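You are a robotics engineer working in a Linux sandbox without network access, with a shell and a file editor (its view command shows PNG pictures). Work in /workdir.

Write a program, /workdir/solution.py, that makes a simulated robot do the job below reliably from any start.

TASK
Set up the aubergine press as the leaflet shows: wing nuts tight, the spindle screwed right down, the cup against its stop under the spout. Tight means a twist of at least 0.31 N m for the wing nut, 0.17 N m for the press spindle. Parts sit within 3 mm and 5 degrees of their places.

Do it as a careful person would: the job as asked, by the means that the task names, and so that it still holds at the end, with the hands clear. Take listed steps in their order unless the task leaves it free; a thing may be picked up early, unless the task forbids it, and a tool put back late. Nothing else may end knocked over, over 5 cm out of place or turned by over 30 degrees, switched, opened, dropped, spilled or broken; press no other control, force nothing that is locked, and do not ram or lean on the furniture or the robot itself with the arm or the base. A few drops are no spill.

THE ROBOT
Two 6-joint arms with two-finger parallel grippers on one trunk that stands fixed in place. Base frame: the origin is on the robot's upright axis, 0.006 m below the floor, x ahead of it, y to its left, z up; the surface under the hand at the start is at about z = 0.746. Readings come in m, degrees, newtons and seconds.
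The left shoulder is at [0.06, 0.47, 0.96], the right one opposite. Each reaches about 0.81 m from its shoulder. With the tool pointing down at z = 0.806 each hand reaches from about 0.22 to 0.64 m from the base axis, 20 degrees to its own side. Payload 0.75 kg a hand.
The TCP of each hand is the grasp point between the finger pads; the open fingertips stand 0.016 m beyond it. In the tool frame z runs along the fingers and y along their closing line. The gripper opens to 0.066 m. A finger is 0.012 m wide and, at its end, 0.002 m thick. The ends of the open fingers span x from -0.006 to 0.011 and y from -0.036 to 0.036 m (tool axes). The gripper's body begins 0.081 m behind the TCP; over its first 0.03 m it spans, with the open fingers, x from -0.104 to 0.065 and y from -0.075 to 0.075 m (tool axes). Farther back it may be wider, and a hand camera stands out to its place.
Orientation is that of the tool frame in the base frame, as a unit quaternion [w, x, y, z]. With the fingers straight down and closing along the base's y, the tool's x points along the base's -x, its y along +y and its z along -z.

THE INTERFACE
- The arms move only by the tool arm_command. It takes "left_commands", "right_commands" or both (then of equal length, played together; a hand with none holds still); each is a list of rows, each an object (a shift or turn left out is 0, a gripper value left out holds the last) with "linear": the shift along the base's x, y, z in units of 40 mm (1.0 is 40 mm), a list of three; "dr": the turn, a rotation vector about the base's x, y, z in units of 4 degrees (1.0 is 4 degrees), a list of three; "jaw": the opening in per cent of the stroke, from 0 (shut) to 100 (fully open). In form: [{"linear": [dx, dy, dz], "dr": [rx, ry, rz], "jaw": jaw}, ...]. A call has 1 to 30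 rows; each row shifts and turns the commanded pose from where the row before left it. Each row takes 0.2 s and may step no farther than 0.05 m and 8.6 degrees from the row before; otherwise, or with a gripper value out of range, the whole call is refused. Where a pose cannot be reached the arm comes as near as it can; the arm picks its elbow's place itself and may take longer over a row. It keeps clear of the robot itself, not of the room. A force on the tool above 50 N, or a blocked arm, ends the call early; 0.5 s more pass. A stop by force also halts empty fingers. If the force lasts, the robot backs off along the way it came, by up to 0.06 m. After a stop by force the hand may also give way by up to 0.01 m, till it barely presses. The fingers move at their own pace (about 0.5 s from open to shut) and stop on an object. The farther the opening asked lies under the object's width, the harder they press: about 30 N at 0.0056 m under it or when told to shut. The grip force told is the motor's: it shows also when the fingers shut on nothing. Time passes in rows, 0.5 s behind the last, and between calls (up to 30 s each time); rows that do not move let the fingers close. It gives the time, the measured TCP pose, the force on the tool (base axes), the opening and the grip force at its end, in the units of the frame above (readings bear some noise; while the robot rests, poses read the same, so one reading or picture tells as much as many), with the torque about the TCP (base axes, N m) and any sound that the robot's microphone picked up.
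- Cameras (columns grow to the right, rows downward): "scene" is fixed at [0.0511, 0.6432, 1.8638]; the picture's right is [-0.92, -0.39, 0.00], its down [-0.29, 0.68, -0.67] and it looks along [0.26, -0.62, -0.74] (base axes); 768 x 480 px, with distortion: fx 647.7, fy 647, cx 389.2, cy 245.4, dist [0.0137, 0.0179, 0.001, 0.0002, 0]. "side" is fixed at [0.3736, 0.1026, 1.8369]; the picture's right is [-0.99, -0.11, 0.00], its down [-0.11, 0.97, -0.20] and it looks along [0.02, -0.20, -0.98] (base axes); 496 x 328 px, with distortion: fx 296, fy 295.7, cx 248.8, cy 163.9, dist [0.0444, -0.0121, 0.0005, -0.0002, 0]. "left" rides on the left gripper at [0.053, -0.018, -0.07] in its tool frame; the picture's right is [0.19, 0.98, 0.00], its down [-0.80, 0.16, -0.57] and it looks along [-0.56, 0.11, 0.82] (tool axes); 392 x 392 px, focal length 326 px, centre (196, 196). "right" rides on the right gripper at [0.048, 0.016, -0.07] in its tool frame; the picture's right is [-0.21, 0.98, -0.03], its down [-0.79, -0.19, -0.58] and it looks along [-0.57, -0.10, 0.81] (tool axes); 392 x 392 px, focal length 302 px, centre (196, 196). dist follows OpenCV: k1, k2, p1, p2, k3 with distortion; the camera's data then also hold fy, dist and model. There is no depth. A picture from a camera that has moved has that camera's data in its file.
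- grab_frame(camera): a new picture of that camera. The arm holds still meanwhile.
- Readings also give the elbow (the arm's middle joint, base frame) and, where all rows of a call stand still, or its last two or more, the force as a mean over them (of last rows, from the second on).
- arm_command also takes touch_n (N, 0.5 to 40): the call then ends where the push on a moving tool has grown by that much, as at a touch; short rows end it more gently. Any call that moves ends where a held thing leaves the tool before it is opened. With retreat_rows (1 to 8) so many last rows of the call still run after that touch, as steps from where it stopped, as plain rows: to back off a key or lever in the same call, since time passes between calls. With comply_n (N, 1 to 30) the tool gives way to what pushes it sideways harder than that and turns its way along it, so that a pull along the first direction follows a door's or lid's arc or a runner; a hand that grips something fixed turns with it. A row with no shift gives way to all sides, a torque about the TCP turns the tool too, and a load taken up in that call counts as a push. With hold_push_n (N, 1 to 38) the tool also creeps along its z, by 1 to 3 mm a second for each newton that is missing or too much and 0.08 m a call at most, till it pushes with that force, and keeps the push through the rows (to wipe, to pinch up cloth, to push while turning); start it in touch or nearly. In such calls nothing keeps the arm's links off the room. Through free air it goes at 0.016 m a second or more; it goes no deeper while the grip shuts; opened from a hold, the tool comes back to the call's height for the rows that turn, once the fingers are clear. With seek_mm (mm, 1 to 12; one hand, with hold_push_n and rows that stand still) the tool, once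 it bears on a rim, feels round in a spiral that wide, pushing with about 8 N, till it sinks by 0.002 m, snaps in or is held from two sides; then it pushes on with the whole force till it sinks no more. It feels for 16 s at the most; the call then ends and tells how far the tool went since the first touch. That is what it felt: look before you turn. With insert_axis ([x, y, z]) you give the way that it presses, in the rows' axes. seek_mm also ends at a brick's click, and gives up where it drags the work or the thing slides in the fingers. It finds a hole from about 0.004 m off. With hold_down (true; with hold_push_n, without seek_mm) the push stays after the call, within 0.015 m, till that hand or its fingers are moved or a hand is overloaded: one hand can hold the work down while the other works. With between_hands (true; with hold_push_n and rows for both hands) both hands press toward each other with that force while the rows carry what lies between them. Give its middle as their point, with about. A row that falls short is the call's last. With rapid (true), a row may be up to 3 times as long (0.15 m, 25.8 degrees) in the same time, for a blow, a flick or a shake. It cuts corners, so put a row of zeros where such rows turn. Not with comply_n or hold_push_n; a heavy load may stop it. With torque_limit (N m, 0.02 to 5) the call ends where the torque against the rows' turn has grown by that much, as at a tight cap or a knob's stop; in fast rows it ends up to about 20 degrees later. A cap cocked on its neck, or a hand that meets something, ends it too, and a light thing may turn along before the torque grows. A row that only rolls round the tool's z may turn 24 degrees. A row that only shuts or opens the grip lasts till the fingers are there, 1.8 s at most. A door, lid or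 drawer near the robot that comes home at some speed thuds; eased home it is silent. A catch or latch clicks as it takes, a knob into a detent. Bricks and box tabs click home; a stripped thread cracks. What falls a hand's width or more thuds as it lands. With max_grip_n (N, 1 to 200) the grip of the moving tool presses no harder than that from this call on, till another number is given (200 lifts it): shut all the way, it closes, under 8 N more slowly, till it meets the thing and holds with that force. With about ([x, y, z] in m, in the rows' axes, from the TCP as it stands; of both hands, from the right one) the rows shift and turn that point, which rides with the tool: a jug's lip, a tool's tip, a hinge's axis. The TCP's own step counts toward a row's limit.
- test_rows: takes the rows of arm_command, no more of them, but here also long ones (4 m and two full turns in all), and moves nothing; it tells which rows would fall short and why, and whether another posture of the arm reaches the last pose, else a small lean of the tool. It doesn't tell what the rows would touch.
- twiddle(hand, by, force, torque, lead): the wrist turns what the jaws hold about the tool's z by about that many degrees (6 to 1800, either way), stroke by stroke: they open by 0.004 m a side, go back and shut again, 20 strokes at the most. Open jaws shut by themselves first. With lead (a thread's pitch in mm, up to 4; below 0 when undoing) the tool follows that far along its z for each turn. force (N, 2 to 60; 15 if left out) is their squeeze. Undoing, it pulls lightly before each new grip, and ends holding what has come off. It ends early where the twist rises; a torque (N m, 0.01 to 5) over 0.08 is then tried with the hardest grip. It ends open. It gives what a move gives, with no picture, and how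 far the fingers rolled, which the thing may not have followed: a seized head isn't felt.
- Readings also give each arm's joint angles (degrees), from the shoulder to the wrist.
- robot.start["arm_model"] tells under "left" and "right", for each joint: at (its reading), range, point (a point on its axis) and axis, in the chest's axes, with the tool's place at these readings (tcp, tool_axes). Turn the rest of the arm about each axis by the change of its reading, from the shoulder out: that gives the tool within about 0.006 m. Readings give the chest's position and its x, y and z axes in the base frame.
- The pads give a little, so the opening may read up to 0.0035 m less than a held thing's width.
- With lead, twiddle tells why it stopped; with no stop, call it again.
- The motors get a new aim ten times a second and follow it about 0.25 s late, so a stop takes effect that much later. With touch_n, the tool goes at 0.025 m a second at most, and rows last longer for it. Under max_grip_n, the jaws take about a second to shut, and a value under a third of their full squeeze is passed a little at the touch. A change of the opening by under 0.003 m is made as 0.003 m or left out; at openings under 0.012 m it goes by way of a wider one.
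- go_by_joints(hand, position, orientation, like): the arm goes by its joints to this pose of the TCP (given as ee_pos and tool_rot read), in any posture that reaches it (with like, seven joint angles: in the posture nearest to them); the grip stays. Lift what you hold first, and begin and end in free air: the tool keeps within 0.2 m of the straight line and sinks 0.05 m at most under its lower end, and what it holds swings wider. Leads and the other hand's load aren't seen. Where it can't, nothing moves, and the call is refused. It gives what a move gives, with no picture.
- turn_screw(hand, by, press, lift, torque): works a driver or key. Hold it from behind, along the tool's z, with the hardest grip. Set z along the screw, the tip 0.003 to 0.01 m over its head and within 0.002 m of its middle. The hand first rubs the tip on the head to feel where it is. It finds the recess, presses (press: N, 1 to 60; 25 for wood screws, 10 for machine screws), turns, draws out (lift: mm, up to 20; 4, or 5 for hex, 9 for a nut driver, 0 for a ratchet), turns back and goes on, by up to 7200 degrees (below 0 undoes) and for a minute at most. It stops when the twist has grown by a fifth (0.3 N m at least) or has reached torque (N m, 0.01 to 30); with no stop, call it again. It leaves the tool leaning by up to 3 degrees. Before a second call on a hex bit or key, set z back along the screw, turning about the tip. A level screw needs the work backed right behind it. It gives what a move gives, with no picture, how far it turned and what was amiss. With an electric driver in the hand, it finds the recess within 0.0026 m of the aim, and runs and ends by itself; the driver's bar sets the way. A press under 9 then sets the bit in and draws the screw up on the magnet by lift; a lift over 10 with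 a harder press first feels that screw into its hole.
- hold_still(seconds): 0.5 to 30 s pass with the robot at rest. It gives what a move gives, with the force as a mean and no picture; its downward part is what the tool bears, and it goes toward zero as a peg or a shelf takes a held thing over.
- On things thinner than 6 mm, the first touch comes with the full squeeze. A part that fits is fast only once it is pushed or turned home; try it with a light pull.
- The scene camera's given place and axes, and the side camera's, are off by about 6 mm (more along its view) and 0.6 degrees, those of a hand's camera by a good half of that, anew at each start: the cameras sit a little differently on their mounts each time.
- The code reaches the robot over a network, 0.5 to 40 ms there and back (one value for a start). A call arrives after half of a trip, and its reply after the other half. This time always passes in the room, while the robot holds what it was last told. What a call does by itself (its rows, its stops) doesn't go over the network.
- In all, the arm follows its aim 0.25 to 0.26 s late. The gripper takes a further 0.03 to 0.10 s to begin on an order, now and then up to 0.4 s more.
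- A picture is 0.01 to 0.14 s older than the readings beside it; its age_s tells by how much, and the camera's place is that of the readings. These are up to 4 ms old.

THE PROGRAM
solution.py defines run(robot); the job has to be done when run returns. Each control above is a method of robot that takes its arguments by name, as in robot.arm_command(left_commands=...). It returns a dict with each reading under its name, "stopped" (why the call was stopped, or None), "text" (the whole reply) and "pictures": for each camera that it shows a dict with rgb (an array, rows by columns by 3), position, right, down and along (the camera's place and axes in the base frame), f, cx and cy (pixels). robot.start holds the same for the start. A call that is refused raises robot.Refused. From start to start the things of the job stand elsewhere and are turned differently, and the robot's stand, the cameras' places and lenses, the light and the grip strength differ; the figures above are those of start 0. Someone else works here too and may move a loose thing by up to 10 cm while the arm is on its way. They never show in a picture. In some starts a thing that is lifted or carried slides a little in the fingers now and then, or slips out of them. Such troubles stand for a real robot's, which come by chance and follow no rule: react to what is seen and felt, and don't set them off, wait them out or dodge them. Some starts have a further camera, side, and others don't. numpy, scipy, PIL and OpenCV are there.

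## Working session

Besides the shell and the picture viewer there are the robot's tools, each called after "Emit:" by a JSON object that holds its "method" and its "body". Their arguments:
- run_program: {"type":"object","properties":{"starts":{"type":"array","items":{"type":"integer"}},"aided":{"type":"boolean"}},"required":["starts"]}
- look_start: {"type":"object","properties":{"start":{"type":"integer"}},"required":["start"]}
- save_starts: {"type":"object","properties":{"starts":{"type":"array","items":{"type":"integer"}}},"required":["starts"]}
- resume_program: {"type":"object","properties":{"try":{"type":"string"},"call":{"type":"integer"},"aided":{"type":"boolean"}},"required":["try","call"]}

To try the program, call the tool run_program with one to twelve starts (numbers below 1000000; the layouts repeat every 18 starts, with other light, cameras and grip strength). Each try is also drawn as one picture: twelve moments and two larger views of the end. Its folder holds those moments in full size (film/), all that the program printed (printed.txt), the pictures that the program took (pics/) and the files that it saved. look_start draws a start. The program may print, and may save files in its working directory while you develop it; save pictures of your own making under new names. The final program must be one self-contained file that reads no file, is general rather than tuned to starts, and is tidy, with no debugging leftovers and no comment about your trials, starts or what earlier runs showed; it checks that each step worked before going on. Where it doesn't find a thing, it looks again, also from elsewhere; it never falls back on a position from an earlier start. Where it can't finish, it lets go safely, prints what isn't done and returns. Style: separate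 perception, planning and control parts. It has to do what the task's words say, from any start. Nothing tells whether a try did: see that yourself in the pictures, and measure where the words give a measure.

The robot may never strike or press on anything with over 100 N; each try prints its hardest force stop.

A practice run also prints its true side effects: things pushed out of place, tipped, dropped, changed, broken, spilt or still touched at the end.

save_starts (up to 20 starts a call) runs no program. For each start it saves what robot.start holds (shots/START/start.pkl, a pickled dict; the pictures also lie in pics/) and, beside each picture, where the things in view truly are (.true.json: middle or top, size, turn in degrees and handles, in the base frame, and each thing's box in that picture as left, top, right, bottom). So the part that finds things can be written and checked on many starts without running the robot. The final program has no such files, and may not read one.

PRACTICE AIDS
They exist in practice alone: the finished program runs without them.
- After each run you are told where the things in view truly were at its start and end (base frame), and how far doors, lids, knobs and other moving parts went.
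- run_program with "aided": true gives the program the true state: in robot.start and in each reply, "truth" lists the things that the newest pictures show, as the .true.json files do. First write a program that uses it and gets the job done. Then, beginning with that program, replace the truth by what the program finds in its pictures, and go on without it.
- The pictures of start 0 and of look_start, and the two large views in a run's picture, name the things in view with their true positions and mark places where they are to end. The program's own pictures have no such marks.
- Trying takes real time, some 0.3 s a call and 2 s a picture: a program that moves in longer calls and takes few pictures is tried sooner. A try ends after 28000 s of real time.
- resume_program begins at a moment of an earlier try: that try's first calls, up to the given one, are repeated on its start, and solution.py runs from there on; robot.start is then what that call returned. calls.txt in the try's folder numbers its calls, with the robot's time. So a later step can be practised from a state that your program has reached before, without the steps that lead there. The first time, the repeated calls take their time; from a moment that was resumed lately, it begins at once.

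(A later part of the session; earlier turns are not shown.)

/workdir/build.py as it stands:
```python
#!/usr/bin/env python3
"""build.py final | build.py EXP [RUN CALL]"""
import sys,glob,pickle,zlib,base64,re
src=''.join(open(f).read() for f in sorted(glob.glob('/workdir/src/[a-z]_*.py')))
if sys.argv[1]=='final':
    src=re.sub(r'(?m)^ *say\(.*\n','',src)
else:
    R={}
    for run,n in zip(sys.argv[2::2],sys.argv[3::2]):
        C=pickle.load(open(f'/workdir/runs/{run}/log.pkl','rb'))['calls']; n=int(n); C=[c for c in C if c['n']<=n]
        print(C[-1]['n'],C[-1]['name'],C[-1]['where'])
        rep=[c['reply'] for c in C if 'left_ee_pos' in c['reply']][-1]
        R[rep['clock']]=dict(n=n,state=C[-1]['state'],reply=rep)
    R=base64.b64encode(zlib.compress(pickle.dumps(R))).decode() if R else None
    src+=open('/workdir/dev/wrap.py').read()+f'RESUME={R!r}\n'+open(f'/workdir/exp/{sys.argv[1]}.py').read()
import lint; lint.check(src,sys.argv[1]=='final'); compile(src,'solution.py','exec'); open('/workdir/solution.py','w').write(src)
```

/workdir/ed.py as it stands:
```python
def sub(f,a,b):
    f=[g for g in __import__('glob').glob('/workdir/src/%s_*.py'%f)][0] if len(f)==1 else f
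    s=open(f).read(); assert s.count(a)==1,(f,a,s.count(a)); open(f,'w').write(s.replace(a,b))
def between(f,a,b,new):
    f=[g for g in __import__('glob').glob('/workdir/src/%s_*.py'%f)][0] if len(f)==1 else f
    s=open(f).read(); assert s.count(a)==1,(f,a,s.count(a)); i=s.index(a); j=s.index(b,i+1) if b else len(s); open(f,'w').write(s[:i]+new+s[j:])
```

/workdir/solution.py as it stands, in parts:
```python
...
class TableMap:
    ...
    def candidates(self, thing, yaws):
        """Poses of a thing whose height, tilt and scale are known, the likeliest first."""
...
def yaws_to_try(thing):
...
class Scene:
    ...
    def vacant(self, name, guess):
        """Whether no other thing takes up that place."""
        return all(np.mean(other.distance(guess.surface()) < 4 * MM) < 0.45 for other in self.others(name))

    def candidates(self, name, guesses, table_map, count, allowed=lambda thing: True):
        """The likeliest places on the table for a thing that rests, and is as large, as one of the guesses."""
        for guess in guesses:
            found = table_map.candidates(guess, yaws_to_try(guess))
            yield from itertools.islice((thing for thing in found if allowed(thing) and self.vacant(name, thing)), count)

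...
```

```bash
cd /workdir && cat src/i_steps.py src/g_control.py
```

```text
# ======================================================================================
# The job
# ======================================================================================

BAR_SEAT = PLATE_TOP + TUBE_LENGTH
Step = namedtuple("Step", "name base point rim slack run_up", defaults=(None, 0.0))
Step.__doc__ = """A part, what it goes onto, its place there, and the height at which it first meets that. For a part
that nothing centres: how far off it may end, and how far in front of its place it is set down (mm)."""
STEPS = (
    Step("basket", "press", (0, 0, DISH_FLOOR), 81, 2.2),
    Step("plunger", "basket", (0, 0, 53), 81, 2.2),
    Step("first tube", "press", (0, ROD_OFFSET, PLATE_TOP), ROD_TOP),
    Step("second tube", "press", (0, -ROD_OFFSET, PLATE_TOP), ROD_TOP),
    Step("crossbar", "press", (0, 0, BAR_SEAT), ROD_TOP),
    Step("first nut", "press", (0, ROD_OFFSET, ROD_TOP), ROD_TOP),
    Step("second nut", "press", (0, -ROD_OFFSET, ROD_TOP), ROD_TOP),
    Step("spindle", "crossbar", (0, 0, BOSS_TOP), BOSS_TOP),
    Step("cup", "press", (CUP_PLACE + 1.3, 0, PLATE_TOP), PLATE_TOP, 2.2, 24),
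)


def place_of(step, scene):
    base, kind = scene.things[step.base], PARTS[step.name]
    poses = spun(Pose(base.point(*step.point), rot_z(base.pose.yaw + 90 * DEG)), 180 if kind == "crossbar" else 10)
    if kind == "crossbar":  # its holes leave room for a cant, which eases a long reach
        poses = [pose.turned(cant * DEG * pose.r[:, 0], pose @ (BAR_TOP / 3 * MM * UP))
                 for pose in poses for cant in (0, -4, 4, -8, 8)]
    entry = base.pose.r @ [-step.run_up, 0, step.rim - step.point[2]] * base.scale * MM + HOVER * UP
    return Place(poses, entry, -30 * DEG * (kind in THREADS))


class Job(Skills):
    def deal(self, first, second):
        """Shares two like parts between their two places in the easier way."""
        things = self.scene.things
        twins, costs = (things[first.name], things[second.name]), []
        for order in (twins, twins[::-1]):
            things[first.name], things[second.name] = order
            costs.append(self.plan.carry(first.name, place_of(first, self.scene))[0])
            del things[first.name]
            costs[-1] += self.plan.carry(second.name, place_of(second, self.scene))[0]
        say("deal", np.array(costs))
        things[first.name], things[second.name] = twins if costs[0] <= costs[1] else twins[::-1]

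    def bring(self, step):
        """Carries a part to its seat or, if it has to change hands, to a free place on the table."""
        things, place = self.scene.things, place_of(step, self.scene)
        cost, leg, spare = self.plan.carry(step.name, place)
        if cost == math.inf:
            raise Trouble(f"no hand can carry the {step.name} from where it lies")
        hand, under_spout = leg.hold.hand, step.run_up and self.near_place(step)
        say("LEG", step.name, hand, "%.2f" % leg.cost, "relay" if spare else "", "lean %.0f" % (180 - leg.hold.tool.tilt / DEG), "cant %.0f" % (leg.goal.tilt / DEG), leg.hold.grip[:2])
        if not self.take(step.name, leg):
            return self.find(step.name)
        if not under_spout:
            self.hoist(hand)
            if spare:
                self.insert(hand, None, leg.goal, 0.0)
                return self.let_go(hand, leg.goal)
            seat = things[step.base].pose.inverse() @ leg.goal.shifted(level(place.entry))
            self.insert(hand, step.base, seat, place.entry[2] - HOVER)
        if step.slack:
            self.centre(hand, self.spot(step))
        held, spot = self.arms[hand].tool @ self.scene.held[hand].pose, self.spot(step)
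        sunk = max(spot[2] - held.p[2], 0.0) * (PARTS[step.name] in THREADS)
        self.let_go(hand, Pose(spot - sunk * UP, rot_z(held.yaw)))

    def spot(self, step):
        """Where a part is to end; one that nothing centres is lined up with the press itself."""
        press, base = (self.scene.things[name] for name in ("press", step.base))
        return base.point(*step.point) + bool(step.slack) * level(press.pose.p - base.pose.p)

    def offset(self, step):
        return self.scene.things[step.name].pose.p - self.spot(step)

    def near_place(self, step):
        return norm(level(self.offset(step))) < 0.02 and not self.scene.things[step.name].fallen

    def in_place(self, step):
        """Looks whether a part sits where it belongs."""
        things, kind = self.scene.things, PARTS[step.name]
        drop = max(self.offset(step)[2], 0 if kind in THREADS else -math.inf)
        things[step.name] = things[step.name].at(things[step.name].pose.shifted(-drop * UP))
        points, views = things[step.name].surface()[::4], []
        hand = min(SIDE, key=lambda side: norm(self.arms[side].tool.p - points.mean(0)))
        spread = resting_leeway(things[step.name], 2) + leeway((0, 0, 1), (1, 1, 0))
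        self.arms[hand].jaws(JAW_STROKE)
        for count in (2, 1, 1):
            views = self.look(hand, points, 0.14 + norm(np.ptp(points, axis=0)) / 2, count, views=views)
            self.refit_base(step.base, views[-2:])
            if self.refit(step.name, views[-2:], spread, 3 * spread):
                break
        else:
            self.find(step.name)
        offset, sunk = self.offset(step) / MM, THREADS[kind].travel if kind in THREADS else 0
        say("CHECK", step.name, offset, "tilt %.1f" % (things[step.name].pose.tilt / DEG), tr(kind, things[step.name].pose.p))
        return (norm(offset[:2]) < (step.slack or 3.5) and -6 - sunk < offset[2] < 3
                and things[step.name].pose.tilt < 4.5 * DEG)

    def tighten(self, step):
        """Screws a part down and checks that it has gone the whole way."""
        (self.screw_spindle if step.name == "spindle" else self.screw_nut)(step.name)
        thing = self.scene.things[step.name]
        say("TIGHT", step.name, self.offset(step) / MM, tr(PARTS[step.name], thing.pose.p))
        if not self.in_place(step) or self.offset(step)[2] / MM > 2.5 - THREADS[thing.kind].travel * thing.scale:
            raise Trouble(f"the {step.name} binds before it is down")

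    def assemble(self, step):
        """Goes on, from whatever the cameras show, until a part is in its place."""
        mishaps, upset, lost = 0, False, False
        for _ in range(14):
            try:
                if upset:
                    lost = self.make_safe() or lost
                if lost and not self.near_place(step):
                    self.find(step.name)
                upset = lost = False
                if self.near_place(step) and self.in_place(step):
                    return self.tighten(step) if PARTS[step.name] in THREADS else None
                self.bring(step)
            except Trouble as mishap:
                say("MISHAP", mishap)
                mishaps, upset = mishaps + 1, True
                if mishaps == 5:
                    raise mishap
        raise Trouble(f"the {step.name} could not be brought to its place")

    def work(self):
        for step, following in zip(STEPS, STEPS[1:] + STEPS[:1]):
            say("=====", step.name, "clock %.0f" % self.link.reply["clock"])
            if PARTS[step.name] == PARTS[following.name]:
                self.deal(step, following)
            self.assemble(step)
            self.scene.loose.remove(step.name)
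            print(f"The {step.name} is {'tight' if PARTS[step.name] in THREADS else 'in place'}.")

    def clear_hands(self):
        for _, hand in itertools.product(range(3), SIDE):
            with suppress(Trouble):
                if self.scene.held:
                    self.make_safe()
                try:
                    self.park(hand)
                except Trouble:
                    self.withdraw(hand)


def run(robot):
    job = Job(robot)
    try:
        job.get_ready()
        job.work()
        print("The press is set up.")
    except Trouble as trouble:
        print(f"Stopped: {trouble}. Not done:", ", ".join(s.name for s in STEPS if s.name in job.scene.loose))
    finally:
        job.clear_hands()


# ======================================================================================
# Control
# ======================================================================================

JOINT_SCATTER = np.array([0.06, 0.12, 0.25, 0.2, 0.2, 0.2]) * DEG
JOINT_GIVE = np.array([0.42, 0.43, 0.15, 0.7, 0.7, 2.6]) * DEG  # for each N m
LONGEST_LEAD = 0.075  # for one joint; an arm that stays 0.1 m behind its aim counts as blocked
SHOULDER_LIMIT = 4.7 * DEG  # a shoulder that lags by this much is giving all it has
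JOINT_PACE = np.array([3.0, 3.0, 4.0, 5.5, 5.0, 7.0]) * DEG


class Link:
    """The line to the robot; keeps the newest readings."""

    def __init__(self, robot):
        self.robot, self.reply = robot, robot.start

    def call(self, name, **arguments):
        try:
            self.reply = getattr(self.robot, name)(**arguments)
        except self.robot.Refused as refusal:
            raise Trouble(f"the robot refused {name}: {refusal}") from refusal
        return self.reply

    def joints(self):
        return {hand: inverse(hand, read_pose(self.reply, hand)) for hand in SIDE}

    def openings(self):
        return {hand: self.reply[hand + "_opening"] for hand in SIDE}

    def picture(self, camera):
        return self.robot.grab_frame(camera=camera)["pictures"][camera]


class Halted(Trouble):
    """The robot ended a move early."""


class Overloaded(Halted):
    """It did so for the force that it read; near full stretch the joints' friction alone can read as that much."""


def persist(move):
    """Makes a move, and takes it up again after a stop for force."""
    for _ in range(2):
        with suppress(Overloaded):
            return move()
    return move()


class Arm:
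    """Moves one soft arm. Each joint rests anywhere within a friction band about its aim, so the
    aim is led ahead to move a joint and set in the middle of the band to keep it still."""

    def __init__(self, link, rig, hand):
        self.link, self.rig, self.hand = link, rig, hand
        self.bias, self.load = np.zeros(6), 0.0
        self.aim = self.q - self.band(self.q)[0]

    @property
    def q(self):
        return inverse(self.hand, read_pose(self.link.reply, self.hand))

    @property
    def tool(self):
        return self.rig.tool(self.hand, self.q)

    @property
    def opening(self):
        return self.link.reply[self.hand + "_opening"]

    @property
    def heading(self):
        return bearing(self.tool.r[:, 1]) - 90 * DEG

    @property
    def roll_torque(self):
        """The torque on the tool about the fingers' direction; the joint that rolls them has next to no friction."""
        return self.tool.r[:, 2] @ self.link.reply[self.hand + "_ft_torque"]

    def give(self, q, force, point=FINGER_END):
        """How far each joint gives to a force on this point of the tool."""
        return JOINT_GIVE * (force @ jacobian(self.hand, q, point)[:3])

    def band(self, q):
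        """The middle and the half width of each joint's band, from its aim."""
        elbow, wrist, tool = skeleton(self.hand, q)
        reach = norm(level(wrist + 0.1 * tool.r[:, 2] - shoulder(self.hand)))
        droop = 0.4 * jacobian(self.hand, q)[3:].T @ np.cross(UP, tool.r[:, 2])
        middle = np.radians([0.0, 2.9 * reach, 0.32, droop[3], droop[4], 0.0])
        half = np.radians([0.16, 0.25 + 1.8 * reach, 0.45, 0.15, 0.2, 0.15])
        sag = self.give(q, -self.load * UP)
        return middle + sag + self.bias, half + 0.4 * abs(sag)

    def relax(self):
        """Sets each aim to where the joint is, so that the arm neither presses nor creeps. Rows only tell changes
        and their errors add up, so the aim is given outright."""
        self.bias = np.zeros(6)
        aim = self.q - self.band(self.q)[0]
        pose = forward(self.hand, aim)
        x, y, z, w = Rotation.from_matrix(pose.r).as_quat()
        with suppress(Trouble):
            self.link.call("go_by_joints", hand=self.hand, position=pose.p.tolist(), orientation=[w, x, y, z],
                           like=self.link.reply[self.hand + "_joint angles"])
            self.aim = aim

    def send(self, aims, rest=1):
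        """Plays these aims, one a row unless a step is too long for that."""
        poses = [forward(self.hand, self.aim)]
        for before, aim in zip([self.aim] + aims, aims):
            step = forward(self.hand, aim).minus(poses[-1])
            pieces = 1 + int(max(norm(step[:3]) / 0.047, norm(step[3:]) / (8 * DEG)))
            poses += [forward(self.hand, q) for q in np.linspace(before, aim, pieces + 1)[1:]]
        steps = [b.minus(a) for a, b in zip(poses, poses[1:])] + [np.zeros(6)] * rest
        rows = [{"linear": (s[:3] / 0.04).tolist(), "dr": (s[3:] / (4 * DEG)).tolist()} for s in steps]
        self.aim = aims[-1]
        for i in range(0, len(rows), 30):
            reply = self.link.call("arm_command", **{self.hand + "_commands": rows[i:i + 30]})
            if reply["stopped"] or "out of reach" in reply["text"]:
                self.aim = self.q if reply["stopped"] else self.aim
                self.relax()
                reason = reply["stopped"] or "out of reach"
                raise (Overloaded if "force" in reason else Halted)(f"the {self.hand} arm was stopped: {reason}")

    def follow(self, path):
        """Takes the joints through these values, one a row."""
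        path = np.array([self.q, *path])
        ways = np.clip(np.diff(path, axis=0) / (0.03 * DEG), -1, 1)
        aims = []
        for q, way in zip(path, [0.7 * ways[0], *ways]):
            middle, half = self.band(q)
            aims.append(q - middle + way * half)
        self.send(aims, rest=2)

    def travel(self, route, pace=1.0):
        """Follows a finely spaced route, easing in and out."""
        route = np.array(route)
        done = np.concatenate([[0], np.cumsum(np.abs(np.diff(route, axis=0) / JOINT_PACE).max(1) + 1e-9)]) / pace
        rows = int(done[-1]) + 3
        speeds = np.minimum(np.minimum(np.arange(1, rows + 1), np.arange(rows, 0, -1)), 3)
        marks = done[-1] * np.cumsum(speeds) / speeds.sum()
        self.follow(np.column_stack([np.interp(marks, done, joint) for joint in route.T]))

    def slide(self, goal, pace=0.5):
        """Moves the tool in a straight line."""
        persist(lambda: self.travel([self.rig.joints(self.hand, p) for p in straight(self.tool, goal, 16)], pace))

    def lift(self, height):
        """Raises a new load, and learns its weight from how far the shoulder lags; tells whether it came up."""
        goal = self.tool.shifted(height * UP)
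        for _ in range(4):
            self.slide(goal, 0.3)
            lag, short = self.q[1] - self.rig.joints(self.hand, goal)[1], goal.p[2] - self.tool.p[2]
            self.load = float(np.clip(self.load + lag / (1.4 * self.give(self.q, -UP)[1]), 0, BASKET_WEIGHT))
            if short < 6 * MM or self.q[1] - self.aim[1] > SHOULDER_LIMIT:
                break
        return short < height / 2

    def swing(self, axis, angle, goal, pace=1.0):
        """Turns the tool about the upright through a point; on the way it makes up what it would miss a goal by."""
        start = self.tool
        poses = straight(start, goal.turned(-angle * UP, axis), 24)
        self.travel([self.rig.joints(self.hand, pose.turned(part * UP, axis))
                     for pose, part in zip(poses, np.linspace(0, angle, 24))], pace)

    def miss(self, goal, point):
        """How far this point of the tool frame, and the tool's turn, are from where the goal has them."""
        return (goal @ Pose(point)).minus(self.tool @ Pose(point))

    def nudge(self, goal, point, tolerance, push=None, force=(0.0, 0.0, 0.0)):
        """One small move toward the goal, with this force, by as few joints as will do. The push turns the
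        shoulder's aim on downward. Gives how far each joint ended from where it was expected."""
        q, miss = self.q, self.miss(goal, point) / tolerance
        effect = jacobian(self.hand, q + self.rig.errors[self.hand][12:], point) / tolerance[:, None]
        steps = [np.linalg.lstsq(effect * chosen, miss, rcond=1e-6)[0] * chosen
                 for chosen in itertools.product((0, 1), repeat=6)]
        may_rise = push is None and self.load < lifting_power(self.hand, self.tool)
        step = min((s for s in steps if may_rise or s[1] >= 0), key=lambda s: ((effect @ s - miss) ** 2).sum()
                   + ((effect * (s != 0) * (JOINT_SCATTER + 0.1 * abs(s))) ** 2).sum() * 0.5)
        middle, half = self.band(q)
        longest = LONGEST_LEAD / norm(self.tool.p - shoulder(self.hand))
        aim = q + step - middle + np.sign(step) * half + self.give(q, np.array(force), point).clip(-longest, longest)
        if push is not None:
            aim[1] = q[1] + step[1] - middle[1] + half[1] + push
        with suppress(Overloaded):
            self.send([aim])
        return self.q - q - step

    def settle(self, goal, point=(0.0, 0.0, 0.0), aside=1 * MM, height=2 * MM, turn=1 * DEG, tries=12):
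        """Brings the tool to the goal in free air; tells whether it came near."""
        tolerance = np.array([aside, aside, height, turn, turn, turn])
        for attempt in range(tries + 1):
            miss = self.miss(goal, point) / tolerance
            worst = max(norm(miss[:2]), abs(miss[2]), norm(miss[3:]))
            if worst < 1 + attempt / tries or attempt == tries:
                return worst < 4
            self.bias = np.clip(self.bias + 0.25 * self.nudge(goal, point, tolerance), -0.7 * DEG, 0.7 * DEG)

    def lower(self, goal, point=(0.0, 0.0, 0.0), gently=False):
        """Goes straight down to the goal, or until something bears the tool; gives the height that is left."""
        tolerance, step = np.array([0.6 * MM, 0.6 * MM, 1.5 * MM, DEG, DEG, DEG]), 3.5 * MM
        push, height = 0.0, -self.miss(goal, point)[2]
        while push < (0.8 if gently else 1.3) * DEG and height > 0:
            self.nudge(goal.shifted((height - step) * UP), point, tolerance, push)
            sunk, height = height + self.miss(goal, point)[2], -self.miss(goal, point)[2]
            push = push + 0.45 * DEG if sunk < 0.9 * MM else max(push - 0.3 * DEG * (sunk > step), 0.0)
        return height

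    def feed(self, goal):
        """Goes down to the goal in short stretches, and eases off wherever the load binds on its guide."""
        for _ in range(10):
            height = self.tool.p[2] - goal.p[2]
            if height < 5 * MM:
                return
            stop = goal.shifted(max(height - 30 * MM, 0) * UP)
            self.slide(stop, 0.3)
            if norm(self.tool.p - stop.p) > 6 * MM:
                say("binds", (self.tool.p - stop.p) / MM)
                self.relax()
                self.slide(goal.shifted((self.tool.p[2] - goal.p[2]) * UP), 0.2)

    def jaws(self, opening, force=200):
        rows = [{"jaw": float(np.clip(100 * opening / JAW_STROKE, 0, 100))}, {"linear": [0, 0, 0]}]
        self.link.call("arm_command", max_grip_n=force, **{self.hand + "_commands": rows})
```

```bash
cd /workdir && python3 build.py final && cp solution.py final_v33.py && rm -rf src_v33 && cp -r src src_v33 && wc -l solution.py && grep -n "say(\|tr(\|truth" solution.py | head; df -h /workdir | tail -1; free -m
```

```text
ATTR? {'_replace', 'pt', 'detectAndCompute'}
unused set()
long [946]
2270 solution.py
1461:            self.reply = getattr(self.robot, name)(**arguments)
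/dev/vda        252G  7.2G   74G   9% /
               total        used        free      shared  buff/cache   available
Mem:            3983         433        3216          13         591        3550
Swap:              0           0           0
```

```bash
cd /workdir && sed -n 940,950p solution.py
```

```text
        return all(np.mean(other.distance(guess.surface()) < 4 * MM) < 0.45 for other in self.others(name))

    def candidates(self, name, guesses, table_map, count, allowed=lambda thing: True):
        """The likeliest places on the table for a thing that rests, and is as large, as one of the guesses."""
        for guess in guesses:
            found = table_map.candidates(guess, yaws_to_try(guess))
            yield from itertools.islice((thing for thing in found if allowed(thing) and self.vacant(name, thing)), count)

    def search(self, name, guesses, table_map, allowed=lambda thing: True, scale_spread=0.0):
        """Looks all over the table for an upright thing; tells whether it was found."""
        fits = [self.fit(name, candidate, table_map.views, resting_leeway(candidate, 4, scale_spread))
```

```bash
cd /workdir && cat src/d_vision.py src/e_scene.py
```

```text
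# ======================================================================================
# Perception: finding things and fitting their shapes to the edges in the pictures
# ======================================================================================

EDGE_BINS = 8
KEY_HEIGHTS = {"press": (PLATE_TOP, 86), "basket": (81,), "plunger": (13, 45.7), "tube": (158,), "crossbar": (15,),
               "nut": (11, 22), "spindle": (94.8,), "cup": (41,), "block": (32.5,), "leaflet": (0, 268)}
SYMMETRY = {"press": 360, "leaflet": 360, "crossbar": 180, "block": 180, "nut": 180, "spindle": 60}


def levelled(view):
    """The picture at a standard brightness."""
    image = view.rgb.astype(np.float32)
    return cv2.GaussianBlur(image * np.float32(170 / max(np.percentile(image[::4, ::4].max(-1), 85), 30)), (0, 0), 0.6)


def slopes(image):
    return cv2.Scharr(image, -1, 1, 0, scale=1 / 32), cv2.Scharr(image, -1, 0, 1, scale=1 / 32)


def edge_field(image):
    """For each pixel the edge's strength (0 to 1) times the cosine and sine of twice its normal's angle."""
    gx, gy = slopes(image)
    xx, yy, xy = (cv2.transform(a * b, np.ones((1, 3))) for a, b in ((gx, gx), (gy, gy), (gx, gy)))
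    size = np.sqrt(xx + yy) + 1e-3
    return cv2.merge([xx - yy, 2 * xy]) / (size * (size + 12))[..., None]


def edge_pyramid(view):
    """Edge strength by direction, pooled ever more coarsely."""
    if "pyramid" not in view.cache:
        angles = 2 * math.pi * np.arange(EDGE_BINS) / EDGE_BINS
        maps = edge_field(levelled(view)) @ np.array([np.cos(angles), np.sin(angles)], np.float32)
        maps, view.cache["pyramid"] = np.clip(255 * maps, 0, 255).astype(np.uint8), []
        for _ in range(4):
            view.cache["pyramid"].append(cv2.GaussianBlur(maps, (0, 0), 0.6))
            maps = np.ascontiguousarray(cv2.dilate(maps, np.ones((3, 3)))[::2, ::2])
    return view.cache["pyramid"]


def edge_peaks(view, pixels, normals, reach):
    """Offsets and strengths of the edges that lie along each normal."""
    offsets = np.arange(-reach, reach + 0.01, 0.5)
    places = (pixels[:, None] + offsets[:, None] * normals[:, None]).astype(np.float32)
    if "slopes" not in view.cache:
        view.cache["slopes"] = slopes(levelled(view))
    gx, gy = (cv2.remap(g, places, None, cv2.INTER_CUBIC) for g in view.cache["slopes"])
    nx, ny = normals[:, None, :1], normals[:, None, 1:]
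    g = np.maximum(norm(gx * nx + gy * ny) - norm(gy * nx - gx * ny), 0)
    before, here, after = g[:, :-2], g[:, 1:-1], g[:, 2:]
    fine = np.clip(0.5 * (before - after) / np.minimum(before - 2 * here + after, -1e-6), -0.5, 0.5)
    return offsets[1:-1] + 0.5 * fine, ((here >= before) & (here > after)) * here ** 2 / (here ** 2 + 25)


def arm_screens(rig, view):
    """The parts of the robot that may hide something in this view."""
    return [body for hand in SIDE for body in rig.bodies(hand, view.joints[hand], view.openings[hand])
            if hand != view.name or body.kind == "finger"]


def unscreened(rig, view):
    """A mask of the pixels that do not show the robot."""
    if "unscreened" not in view.cache:
        grid = np.stack(np.meshgrid(*(np.arange(1.5, n, 4) for n in view.size)), -1)
        rays = view.rays(grid.reshape(-1, 2))
        hidden = np.any([b.hides(view.pose.p, view.pose.p + 3 * rays) for b in arm_screens(rig, view)], axis=0)
        hidden = cv2.resize(hidden.reshape(grid.shape[:2]).astype(np.float32), tuple(map(int, view.size)))
        view.cache["unscreened"] = cv2.erode((hidden < 0.1).astype(np.uint8), np.ones((7, 7)),
                                             borderType=cv2.BORDER_CONSTANT, borderValue=0)
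    return view.cache["unscreened"]


def leeway(shift_mm, turn_deg, scale=0.0):
    return np.array([*np.multiply(shift_mm, MM), *np.radians(turn_deg), scale]) + 1e-7


class EdgeFit:
    """Fits a thing's pose, and perhaps its scale, to the edges in some views.

    The spread tells how far the guess may be off. A thing in a hand is given and fitted in that
    hand's tool frame, and turns about the grasp point.
    """

    def __init__(self, rig, guess, views, spread, others=(), hand=None):
        self.rig, self.guess, self.views, self.spread, self.others = rig, guess, views, spread, others
        self.frames = [rig.tool(hand, v.joints[hand]) if hand else Pose() for v in views]
        self.pivot = np.zeros(3) if hand else guess.pose.p
        self.change, self.covariance = np.zeros(7), np.diag(spread ** 2)
        self.quality, self.weakest, self.count = 0.0, 0.0, 0
        self.search()
        for width in (1.3, 0.9, 0.7):
            self.refine(width)

    @property
    def thing(self):
        pose = self.guess.pose.turned(self.change[3:6], self.pivot).shifted(self.change[:3])
        return self.guess.at(pose, self.guess.scale * (1 + self.change[6]))

    def samples(self):
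        """For each view that shows the thing: pixels, normals, and how the pixels follow the seven values."""
        thing = self.thing
        for view, frame in zip(self.views, self.frames):
            points, tangents = thing.at(frame @ thing.pose).outline(view.pose.p)
            pixels = view.project(points)
            seen = view.contains(pixels)
            seen[seen] = unscreened(self.rig, view)[tuple(pixels[seen].round().astype(int).T[::-1])] > 0
            for other in self.others:
                seen[seen] = ~other.hides(view.pose.p, points[seen])
            if seen.sum() >= 8:
                d, p = view.derivative(points[seen]), frame.local(points[seen])
                normals = unit((d @ tangents[seen, :, None])[..., 0])[:, ::-1] * [1, -1]
                motion = np.concatenate([np.tile(np.eye(3), (len(p), 1, 1)), -skew(p - self.pivot - self.change[:3]),
                                         (p - thing.pose.p)[..., None]], 2)
                yield view, pixels[seen], normals, d @ frame.r @ motion

    def search(self):
        """Tries many poses and breeds the best, from coarse to fine."""
        random = np.random.default_rng(0)
        samples = [(view, *(a[::1 + len(pixels) // 120] for a in (pixels, normals, motion)))
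                   for view, pixels, normals, motion in self.samples()]
        best = np.zeros((1, 7))
        for width in np.geomspace(1.2, 0.06, 7):
            tries = best[random.integers(len(best), size=500)] + width * random.standard_normal((500, 7))
            tries = np.vstack([best, tries])
            score, count = 0.0, 10
            for view, pixels, normals, motion in samples:
                motion = motion * self.spread
                coarse = int(np.clip(math.log2(0.6 * width * norm(motion).mean() + 1e-9), 0, 3))
                maps = edge_pyramid(view)[coarse]
                at = ((pixels[..., None] + motion @ tries.T) / 2 ** coarse + 0.5).astype(int)
                bins = np.round(np.arctan2(normals[:, 1], normals[:, 0]) * EDGE_BINS / math.pi).astype(int) % EDGE_BINS
                score += maps[at[:, 1].clip(0, maps.shape[0] - 1), at[:, 0].clip(0, maps.shape[1] - 1),
                              bins[:, None]].sum(0) / 255
                count += len(pixels)
            best = tries[np.argsort(0.002 * (tries ** 2).sum(1) - score / count)[:25]]
        self.change = best[0] * self.spread

    def refine(self, width):
        """Draws the outline to the edges within the width (pixels); each view may be a little off as a whole."""
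        terms = [(*edge_peaks(view, pixels, normals, 4), normals, (normals[:, None] @ motion)[:, 0], np.zeros(2))
                 for view, pixels, normals, motion in self.samples()]
        step = np.zeros(7)
        for _ in range(5):
            h, g, hits = np.diag(self.spread ** -2.0), -self.change / self.spread ** 2, []
            shifts = []
            for offsets, strengths, normals, motion, shift in terms:
                pull = strengths * np.exp(-0.5 * ((offsets - (motion @ step + normals @ shift)[:, None]) / width) ** 2)
                pull /= pull.sum(1, keepdims=True) + 0.25
                hits.append(pull.sum())
                rows = np.hstack([motion, normals])
                a, b = (rows.T * pull.sum(1)) @ rows, rows.T @ (pull * offsets).sum(1)
                gain = np.linalg.solve(a[7:, 7:] + np.eye(2) / 0.3 ** 2, np.column_stack([a[7:, :7], b[7:]]))
                h, g = h + a[:7, :7] - a[:7, 7:] @ gain[:, :7], g + b[:7] - a[:7, 7:] @ gain[:, 7]
                shifts.append(gain)
            self.covariance = np.linalg.inv(h)
            step = self.covariance @ g
            for term, gain in zip(terms, shifts):
                term[4][:] = gain[:, 7] - gain[:, :7] @ step
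        self.change = self.change + step
        counts = np.array([len(term[0]) for term in terms])
        self.count = counts.sum()
        self.quality = sum(hits) / (0.8 * self.count + 10)
        self.weakest = ((np.array(hits) + 5) / (0.8 * counts + 5)).min(initial=self.quality)


class TableMap:
    """The edges of several views laid over each other at given heights, to tell where a thing may be."""

    CELL, CORNER, CELLS = 1.5 * MM, np.array([0.17, -0.68]), (580, 860)

    def __init__(self, rig, views):
        self.rig, self.views, self.fields = rig, views, {}

    def field(self, z):
        """The mean edge field, and the mean yellowness, in a level plane."""
        key = round(z / (2 * MM))
        if key not in self.fields:
            total, count = np.zeros(self.CELLS[::-1] + (3,), np.float32), np.zeros(self.CELLS[::-1], np.float32)
            for view in self.views:
                lens = np.array([[view.f, 0, view.centre[0]], [0, view.f, view.centre[1]], [0, 0, 1]])
                plane = np.column_stack([[self.CELL, 0, 0], [0, self.CELL, 0], [*self.CORNER, z] - view.pose.p])
                warp, flags = lens @ view.pose.r.T @ plane, cv2.INTER_LINEAR | cv2.WARP_INVERSE_MAP
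                seen = cv2.warpPerspective(unscreened(self.rig, view), warp, self.CELLS, flags=flags)
                seen *= np.add.outer(*(warp[2, i] * np.arange(self.CELLS[i]) for i in (1, 0))) > -warp[2, 2]
                x, y, w, h = cv2.boundingRect(seen)
                if min(w, h) > 8:
                    image = cv2.warpPerspective(levelled(view), warp @ [[1, 0, x], [0, 1, y], [0, 0, 1]], (w, h),
                                                flags=flags)
                    layers = np.dstack([edge_field(image), np.log((image[..., 1] + 10) / (image[..., 2] + 10))])
                    total[y:y + h, x:x + w] += layers * seen[y:y + h, x:x + w, None]
                    count += seen
            self.fields = dict(list(self.fields.items())[-9:])
            self.fields[key] = cv2.GaussianBlur(total / (count[..., None] + 1), (0, 0), 0.8)
        return self.fields[key]

    def match(self, thing, yaw):
        """How well the thing's level edges agree with the map at each place."""
        points, tangents = thing.at(Pose(r=rot_z(yaw) @ thing.pose.r)).outline(50 * UP)
        half = int(norm(level(points)).max() / self.CELL) + 2
        heights, score, count = np.array(KEY_HEIGHTS[thing.kind]) * thing.scale * MM, 0.0, 0
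        for height in np.unique(points[:, 2].round(2)) if thing.fallen else heights:
            chosen = (abs(points[:, 2] - height) < 5 * MM) & (abs(tangents[:, 2]) < 0.9)
            twice = 2 * np.arctan2(tangents[chosen, 1], tangents[chosen, 0])
            kernel = np.zeros((2 * half + 1, 2 * half + 1, 2), np.float32)
            cells = (points[chosen, :2] / self.CELL).round().astype(int) + half
            np.add.at(kernel, (cells[:, 1], cells[:, 0]), -np.column_stack([np.cos(twice), np.sin(twice)]))
            field = self.field(thing.pose.p[2] + height)
            score += sum(cv2.filter2D(field[..., i], -1, kernel[..., i], borderType=cv2.BORDER_CONSTANT)
                         for i in (0, 1))
            count += chosen.sum()
        return score / count

    def match_brass(self, thing, yaw):
        """How much yellower than its surroundings the thing's footprint is at each place."""
        points = thing.at(Pose(r=rot_z(yaw))).surface()
        half = int(norm(level(points)).max() / self.CELL) + 2
        kernel = np.zeros((2 * half + 1, 2 * half + 1), np.float32)
        kernel[tuple(((points[:, 1::-1] / self.CELL).round().astype(int) + half).T)] = 1
        yellow = cv2.GaussianBlur(self.field(thing.pose.p[2] + points[:, 2].mean())[..., 2], (0, 0), 1)
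        return cv2.filter2D(cv2.morphologyEx(yellow, cv2.MORPH_TOPHAT, np.ones((25, 25))), -1, kernel / kernel.sum())

    def candidates(self, thing, yaws):
        """Poses of a thing whose height, tilt and scale are known, the likeliest first."""
        best, best_yaw = np.full(self.CELLS[::-1], -1.0), np.zeros(self.CELLS[::-1])
        for yaw in yaws:
            score = (self.match_brass if thing.kind == "nut" else self.match)(thing, yaw)
            best_yaw[score > best] = yaw
            best = np.maximum(best, score)
        rows, columns = np.nonzero((best == ndimage.maximum_filter(best, 15)) & (best > 0.02))
        for i in np.argsort(-best[rows, columns]):
            place = self.CORNER + self.CELL * np.array([columns[i], rows[i]])
            yield thing.at(Pose([*place, thing.pose.p[2]], rot_z(best_yaw[rows[i], columns[i]]) @ thing.pose.r))


# ======================================================================================
# Perception: what stands where
# ======================================================================================

PARTS = {"block": "block", "basket": "basket", "plunger": "plunger", "crossbar": "crossbar", "cup": "cup",
         "first tube": "tube", "second tube": "tube", "spindle": "spindle", "first nut": "nut", "second nut": "nut"}
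# How a part may rest, as a rule and after a fall: the height of what bears it (mm) and its tilt (degrees).
RESTS = {"tube": ((32.5, 0), (0, 0)), "spindle": ((5, 0),)}
FALLS = {"tube": ((0, 90), (0, 76), (PLATE_TOP, 86)), "spindle": ((0, 76), (0, 94), (0, 112), (PLATE_TOP, 76))}
GOOD_FIT = {"press": 0.55, "leaflet": 0.4, "block": 0.58, "crossbar": 0.66, "basket": 0.55, "plunger": 0.55,
            "cup": 0.55, "tube": 0.5, "spindle": 0.52, "nut": 0.54}


def yaws_to_try(thing):
    period = SYMMETRY.get(thing.kind)
    if thing.fallen:
        return np.radians(np.arange(0, 360, 5))
    if period == 360:
        return np.radians(np.arange(-45, 46, 3))
    return np.radians(np.arange(0, period, 15 if thing.kind in ("nut", "spindle") else 3)) if period else [0.0]


def resting_leeway(thing, shift_mm, scale=0.0):
    if thing.fallen:
        return leeway((shift_mm,) * 3, (shift_mm,) * 3)
    turn = 0 if thing.kind not in SYMMETRY else 8 if thing.kind in ("nut", "spindle") else 2
    return leeway((shift_mm, shift_mm, 0.6), (0.7 * (thing.kind == "tube"),) * 2 + (turn,), scale)


class Scene:
    """The things that stand somewhere, by name, and those in the hands, in their tool frames."""

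    def __init__(self, rig):
        self.rig, self.things, self.held, self.loose = rig, {}, {}, set(PARTS)
        self.first_views = []

    def others(self, name):
        return [thing for other, thing in self.things.items() if other != name]

    def fit(self, name, guess, views, spread):
        """The fitted thing, or None if the views don't bear it out."""
        fit = EdgeFit(self.rig, guess, views, spread, self.others(name))
        return fit if fit.quality > GOOD_FIT[guess.kind] - 0.07 * guess.fallen else None

    def vacant(self, name, guess):
        """Whether no other thing takes up that place."""
        return all(np.mean(other.distance(guess.surface()) < 4 * MM) < 0.45 for other in self.others(name))

    def candidates(self, name, guesses, table_map, count, allowed=lambda thing: True):
        """The likeliest places on the table for a thing that rests, and is as large, as one of the guesses."""
        for guess in guesses:
            found = table_map.candidates(guess, yaws_to_try(guess))
            yield from itertools.islice((thing for thing in found if allowed(thing) and self.vacant(name, thing)), count)

    def search(self, name, guesses, table_map, allowed=lambda thing: True, scale_spread=0.0):
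        """Looks all over the table for an upright thing; tells whether it was found."""
        fits = [self.fit(name, candidate, table_map.views, resting_leeway(candidate, 4, scale_spread))
                for candidate in self.candidates(name, guesses, table_map, 4, allowed)]
        best = max(filter(None, fits), key=lambda fit: fit.quality * fit.count ** 0.1, default=None)
        if best:
            self.things[name] = best.thing
        return bool(best)

    def guesses(self, name, rests):
        part = Thing(PARTS[name], Pose(), self.things["press"].scale)
        return [part.resting(self.rig.table + height * part.scale * MM, tilt * DEG) for height, tilt in rests]

    def search_part(self, name, table_map, near=None):
        return self.search(name, self.guesses(name, RESTS.get(PARTS[name], [(0, 0)])), table_map,
                           lambda thing: not near or norm(level(thing.pose.p - near.pose.p)) < 0.15)

    def search_dropped(self, name, table_map):
        """Looks for a part however it may have landed, by edges that the first pictures of the table don't have."""
        guesses, best = self.guesses(name, ((0, 0), (PLATE_TOP, 0), *FALLS.get(PARTS[name], ()))), (0.2, None)
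        for candidate in self.candidates(name, guesses, table_map, 8):
            fit = self.fit(name, candidate, table_map.views, leeway((5, 5, 5), (4, 4, 4)))
            fit = fit and self.fit(name, fit.thing, table_map.views, leeway((2, 2, 2), (2, 2, 2)))
            if fit:
                before = EdgeFit(self.rig, fit.thing, self.first_views, resting_leeway(fit.thing, 0.2), fit.others)
                say("dropped?", fit.thing.point(0, 0, 79 if fit.thing.kind == "tube" else 47) / MM, "tilt %.0f q%.2f n%d before %.2f" % (fit.thing.pose.tilt / DEG, fit.quality, fit.count, before.quality))
                best = max(best, (fit.quality - max(before.quality, 0.3), fit.thing), key=lambda option: option[0])
        if best[1]:
            self.things[name] = best[1]
        return bool(best[1])

    def has_gone(self, name, views, share=0.85):
        """Whether the views show the thing's place well, but not the thing."""
        fit = EdgeFit(self.rig, self.things[name], views, resting_leeway(self.things[name], 2), self.others(name))
        return fit.count > 100 and fit.quality < share * GOOD_FIT[PARTS[name]]

    def search_again(self, name, views, thorough=False):
        """Looks for a thing that has moved, and for the loose things that moved with it; tells whether it was found."""
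        names = [other for other in PARTS if other == name or other in self.loose and self.has_gone(other, views)]
        last, table_map = {other: self.things.pop(other) for other in names}, TableMap(self.rig, views)
        missing = [other for other in names if not self.search_part(other, table_map, not thorough and last[other])]
        missing = [other for other in missing if not (thorough and self.search_dropped(other, table_map))]
        self.things.update({other: last[other] for other in missing})
        return name not in missing

    def search_all(self, views):
        """Looks for the press and all about it; gives the names of the parts that are missing."""
        table_map, floor = TableMap(self.rig, views), Pose(self.rig.table * UP)
        self.things.clear()
        self.first_views = views
        if not self.search("press", [Thing("press", floor, s) for s in (0.92, 1.0)], table_map, scale_spread=0.03):
            return ["press"]
        self.search("leaflet", [Thing("leaflet", floor, s) for s in (0.96, 1.0, 1.04)], table_map,
                    lambda thing: self.things["press"].pose.local(thing.pose.p)[0] > 0.15, 0.02)
        missing = [name for name in PARTS if not self.search_part(name, table_map)]
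        for view in views:
            view.cache.clear()
        return missing
```

```bash
cd /workdir && cat > tmp/e.py <<'EOF'
from ed import *
sub('e', """            found = table_map.candidates(guess, yaws_to_try(guess))
            yield from itertools.islice((thing for thing in found if allowed(thing) and self.vacant(name, thing)), count)
""", """            found = filter(allowed, table_map.candidates(guess, yaws_to_try(guess)))
            yield from itertools.islice((thing for thing in found if self.vacant(name, thing)), count)
""")
EOF
PYTHONPATH=. python3 tmp/e.py && python3 build.py final && cp solution.py final_v33.py && rm -rf src_v33 && cp -r src src_v33
```

```text
ATTR? {'detectAndCompute', '_replace', 'pt'}
unused set()
long []
```

Emit:
{"method": "run_program", "body": {"starts": [109,110,111,112,113,114,126]}}

```text
start 109: the program ran to its end; ended at 2669 s after 1582 calls; force stops 0; side effects: none; picture: runs/037_start109/film.png
truly, at the start (base frame, m): press basket middle [0.434, 0.27, 0.787], turned -88.0 degrees; wooden plunger middle [0.599, 0.257, 0.771], turned -132.0 degrees; spacer tube middle [0.595, -0.256, 0.854], turned -71.0 degrees; spacer tube middle [0.608, -0.285, 0.854], turned -45.0 degrees; crossbar middle [0.411, -0.335, 0.758], turned -99.0 degrees; drip cup middle [0.698, 0.388, 0.768], turned -85.0 degrees; wing nut middle [0.534, 0.389, 0.76], turned -93.0 degrees; wing nut middle [0.414, 0.369, 0.76], turned -86.0 degrees; press spindle middle [0.558, -0.359, 0.799], turned -144.0 degrees
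truly, at the end (base frame, m): press basket middle [0.551, 0.023, 0.856], turned 173.0 degrees; wooden plunger middle [0.552, 0.022, 0.889], turned 171.0 degrees; spacer tube middle [0.549, 0.108, 0.838], turned 27.0 degrees; spacer tube middle [0.554, -0.062, 0.838], turned 32.0 degrees; crossbar middle [0.552, 0.023, 0.921], turned -89.0 degrees; drip cup middle [0.453, 0.02, 0.783], turned -98.0 degrees; wing nut middle [0.549, 0.109, 0.937], turned -72.0 degrees; wing nut middle [0.554, -0.062, 0.937], turned 23.0 degrees; press spindle middle [0.552, 0.023, 0.956], turned -45.0 degrees
The basket is in place.
The plunger is in place.
The first tube is in place.
The second tube is in place.
The crossbar is in place.
The first nut is tight.
The second nut is tight.
The spindle is tight.
The cup is in place.
The press is set up.

start 110: the program ran to its end; ended at 2673 s after 1566 calls; force stops 0; side effects: none; picture: runs/037_start110/film.png
truly, at the start (base frame, m): press basket middle [0.447, 0.251, 0.782], turned -106.0 degrees; wooden plunger middle [0.553, 0.268, 0.765], turned -73.0 degrees; spacer tube middle [0.591, -0.214, 0.853], turned 52.0 degrees; spacer tube middle [0.579, -0.283, 0.853], turned -96.0 degrees; crossbar middle [0.357, -0.278, 0.751], turned -111.0 degrees; drip cup middle [0.67, 0.247, 0.762], turned -57.0 degrees; wing nut middle [0.428, 0.354, 0.753], turned -96.0 degrees; wing nut middle [0.528, 0.385, 0.753], turned -51.0 degrees; press spindle middle [0.569, -0.331, 0.795], turned -172.0 degrees; peg block middle [0.587, -0.273, 0.769], turned -107.0 degrees
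truly, at the end (base frame, m): press basket middle [0.579, 0.017, 0.855], turned -33.0 degrees; wooden plunger middle [0.579, 0.017, 0.89], turned -133.0 degrees; spacer tube middle [0.581, -0.073, 0.837], turned -12.0 degrees; spacer tube middle [0.575, 0.108, 0.837], turned -43.0 degrees; crossbar middle [0.579, 0.017, 0.924], turned -88.0 degrees; drip cup middle [0.473, 0.013, 0.778], turned -53.0 degrees; wing nut middle [0.575, 0.109, 0.941], turned 59.0 degrees; wing nut middle [0.582, -0.073, 0.941], turned 159.0 degrees; press spindle middle [0.579, 0.017, 0.961], turned 38.0 degrees
The basket is in place.
The plunger is in place.
The first tube is in place.
The second tube is in place.
The crossbar is in place.
The first nut is tight.
The second nut is tight.
The spindle is tight.
The cup is in place.
The press is set up.

start 111: the program ran to its end; ended at 2561 s after 1543 calls; force stops 0; side effects: none; picture: runs/037_start111/film.png
truly, at the start (base frame, m): press basket middle [0.425, 0.125, 0.773], turned -99.0 degrees; wooden plunger middle [0.556, 0.109, 0.756], turned -90.0 degrees; spacer tube middle [0.541, -0.276, 0.844], turned 108.0 degrees; spacer tube middle [0.548, -0.353, 0.844], turned 123.0 degrees; crossbar middle [0.331, -0.251, 0.742], turned -83.0 degrees; drip cup middle [0.682, 0.293, 0.753], turned -100.0 degrees; wing nut middle [0.59, 0.233, 0.744], turned -103.0 degrees; wing nut middle [0.476, 0.308, 0.744], turned -123.0 degrees; press spindle middle [0.558, -0.405, 0.786], turned 75.0 degrees; peg block middle [0.557, -0.344, 0.76], turned -89.0 degrees
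truly, at the end (base frame, m): press basket middle [0.556, -0.081, 0.846], turned -158.0 degrees; wooden plunger middle [0.555, -0.08, 0.881], turned -148.0 degrees; spacer tube middle [0.544, -0.171, 0.828], turned 40.0 degrees; spacer tube middle [0.567, 0.01, 0.828], turned 26.0 degrees; crossbar middle [0.555, -0.08, 0.915], turned -97.0 degrees; drip cup middle [0.451, -0.067, 0.769], turned -118.0 degrees; wing nut middle [0.543, -0.171, 0.932], turned -49.0 degrees; wing nut middle [0.567, 0.009, 0.932], turned -137.0 degrees; press spindle middle [0.555, -0.08, 0.952], turned -57.0 degrees
The basket is in place.
The plunger is in place.
The first tube is in place.
The second tube is in place.
The crossbar is in place.
The first nut is tight.
The second nut is tight.
The spindle is tight.
The cup is in place.
The press is set up.

start 112: the program ran to its end; ended at 2820 s after 1619 calls; force stops 1, the hardest at 58 N; side effects: none; picture: runs/037_start112/film.png
truly, at the start (base frame, m): press basket middle [0.452, 0.128, 0.782], turned -129.0 degrees; wooden plunger middle [0.673, 0.119, 0.765], turned -112.0 degrees; spacer tube middle [0.623, -0.339, 0.852], turned 167.0 degrees; spacer tube middle [0.606, -0.385, 0.852], turned 152.0 degrees; crossbar middle [0.416, -0.405, 0.751], turned -81.0 degrees; drip cup middle [0.72, 0.218, 0.762], turned -99.0 degrees; wing nut middle [0.48, 0.241, 0.753], turned -101.0 degrees; wing nut middle [0.574, 0.221, 0.753], turned -95.0 degrees; press spindle middle [0.604, -0.487, 0.795], turned -155.0 degrees
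truly, at the end (base frame, m): press basket middle [0.578, -0.103, 0.854], turned -97.0 degrees; wooden plunger middle [0.577, -0.103, 0.889], turned -160.0 degrees; spacer tube middle [0.563, -0.192, 0.836], turned -178.0 degrees; spacer tube middle [0.592, -0.013, 0.836], turned 72.0 degrees; crossbar middle [0.577, -0.102, 0.924], turned 81.0 degrees; drip cup middle [0.473, -0.086, 0.778], turned -100.0 degrees; wing nut middle [0.563, -0.192, 0.94], turned 78.0 degrees; wing nut middle [0.591, -0.014, 0.94], turned 45.0 degrees; press spindle middle [0.577, -0.102, 0.96], turned -108.0 degrees
The basket is in place.
The plunger is in place.
The first tube is in place.
The second tube is in place.
The crossbar is in place.
The first nut is tight.
The second nut is tight.
The spindle is tight.
The cup is in place.
The press is set up.

start 113: the program ran to its end; ended at 2751 s after 1592 calls; force stops 0; side effects: none; picture: runs/037_start113/film.png
truly, at the start (base frame, m): press basket middle [0.474, 0.186, 0.787], turned -66.0 degrees; wooden plunger middle [0.655, 0.185, 0.77], turned -62.0 degrees; spacer tube middle [0.572, -0.28, 0.858], turned -155.0 degrees; spacer tube middle [0.544, -0.331, 0.858], turned 28.0 degrees; crossbar middle [0.336, -0.294, 0.756], turned -81.0 degrees; drip cup middle [0.71, 0.32, 0.767], turned -113.0 degrees; wing nut middle [0.601, 0.371, 0.758], turned -87.0 degrees; wing nut middle [0.527, 0.32, 0.758], turned -106.0 degrees; press spindle middle [0.54, -0.409, 0.8], turned -80.0 degrees; peg block middle [0.561, -0.352, 0.774], turned -110.0 degrees
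truly, at the end (base frame, m): press basket middle [0.552, -0.035, 0.86], turned -116.0 degrees; wooden plunger middle [0.553, -0.035, 0.895], turned -47.0 degrees; spacer tube middle [0.545, -0.126, 0.842], turned -137.0 degrees; spacer tube middle [0.559, 0.055, 0.842], turned -8.0 degrees; crossbar middle [0.551, -0.035, 0.929], turned -94.0 degrees; drip cup middle [0.447, -0.028, 0.783], turned -135.0 degrees; wing nut middle [0.558, 0.055, 0.946], turned 158.0 degrees; wing nut middle [0.545, -0.126, 0.946], turned 59.0 degrees; press spindle middle [0.551, -0.035, 0.966], turned -170.0 degrees
The basket is in place.
The plunger is in place.
The first tube is in place.
The second tube is in place.
The crossbar is in place.
The first nut is tight.
The second nut is tight.
The spindle is tight.
The cup is in place.
The press is set up.

start 114: the program ran to its end; ended at 2586 s after 1580 calls; force stops 0; side effects: none; picture: runs/037_start114/film.png
truly, at the start (base frame, m): press basket middle [0.398, 0.177, 0.777], turned -146.0 degrees; wooden plunger middle [0.671, 0.168, 0.76], turned -79.0 degrees; spacer tube middle [0.596, -0.232, 0.848], turned 1.0 degrees; spacer tube middle [0.639, -0.277, 0.848], turned -175.0 degrees; crossbar middle [0.428, -0.278, 0.746], turned -69.0 degrees; drip cup middle [0.582, 0.397, 0.757], turned -83.0 degrees; wing nut middle [0.556, 0.262, 0.748], turned -59.0 degrees; wing nut middle [0.456, 0.291, 0.748], turned -136.0 degrees; press spindle middle [0.641, -0.373, 0.79], turned 40.0 degrees; peg block middle [0.629, -0.313, 0.764], turned -78.0 degrees
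truly, at the end (base frame, m): press basket middle [0.558, -0.014, 0.851], turned -56.0 degrees; wooden plunger middle [0.559, -0.014, 0.886], turned -119.0 degrees; spacer tube middle [0.558, -0.104, 0.832], turned 7.0 degrees; spacer tube middle [0.558, 0.078, 0.832], turned -27.0 degrees; crossbar middle [0.558, -0.013, 0.92], turned -90.0 degrees; drip cup middle [0.452, -0.014, 0.774], turned -152.0 degrees; wing nut middle [0.558, -0.105, 0.937], turned 177.0 degrees; wing nut middle [0.557, 0.078, 0.937], turned 93.0 degrees; press spindle middle [0.558, -0.013, 0.957], turned -120.0 degrees
The basket is in place.
The plunger is in place.
The first tube is in place.
The second tube is in place.
The crossbar is in place.
The first nut is tight.
The second nut is tight.
The spindle is tight.
The cup is in place.
The press is set up.

start 126: the program ran to its end; ended at 2096 s after 1166 calls; force stops 0; side effects: press nut was dropped, not set down; picture: runs/037_start126/film.png
truly, at the start (base frame, m): press basket middle [0.42, 0.106, 0.787], turned -104.0 degrees; wooden plunger middle [0.544, 0.041, 0.769], turned -104.0 degrees; spacer tube middle [0.493, -0.375, 0.858], turned -11.0 degrees; spacer tube middle [0.515, -0.437, 0.858], turned 5.0 degrees; crossbar middle [0.285, -0.41, 0.756], turned -109.0 degrees; drip cup middle [0.664, 0.166, 0.767], turned -133.0 degrees; wing nut middle [0.497, 0.164, 0.758], turned -104.0 degrees; wing nut middle [0.646, 0.079, 0.758], turned -132.0 degrees; press spindle middle [0.584, -0.49, 0.8], turned -133.0 degrees
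truly, at the end (base frame, m): press basket middle [0.532, -0.168, 0.86], turned -145.0 degrees; wooden plunger middle [0.533, -0.169, 0.895], turned -75.0 degrees; spacer tube middle [0.516, -0.259, 0.841], turned -1.0 degrees; spacer tube middle [0.549, -0.08, 0.841], turned -104.0 degrees; crossbar middle [0.533, -0.169, 0.929], turned 79.0 degrees; drip cup middle [0.664, 0.166, 0.767], turned -133.0 degrees; wing nut middle [0.374, -0.066, 0.755], turned -61.0 degrees; wing nut middle [0.55, -0.08, 0.946], turned -118.0 degrees; press spindle middle [0.584, -0.49, 0.8], turned -133.0 degrees; peg block middle [0.542, -0.447, 0.774], turned -46.0 degrees
The basket is in place.
The plunger is in place.
The first tube is in place.
The second tube is in place.
The crossbar is in place.
The first nut is tight.
Stopped: the second nut is not to be found. Not done: second nut, spindle, cup
```

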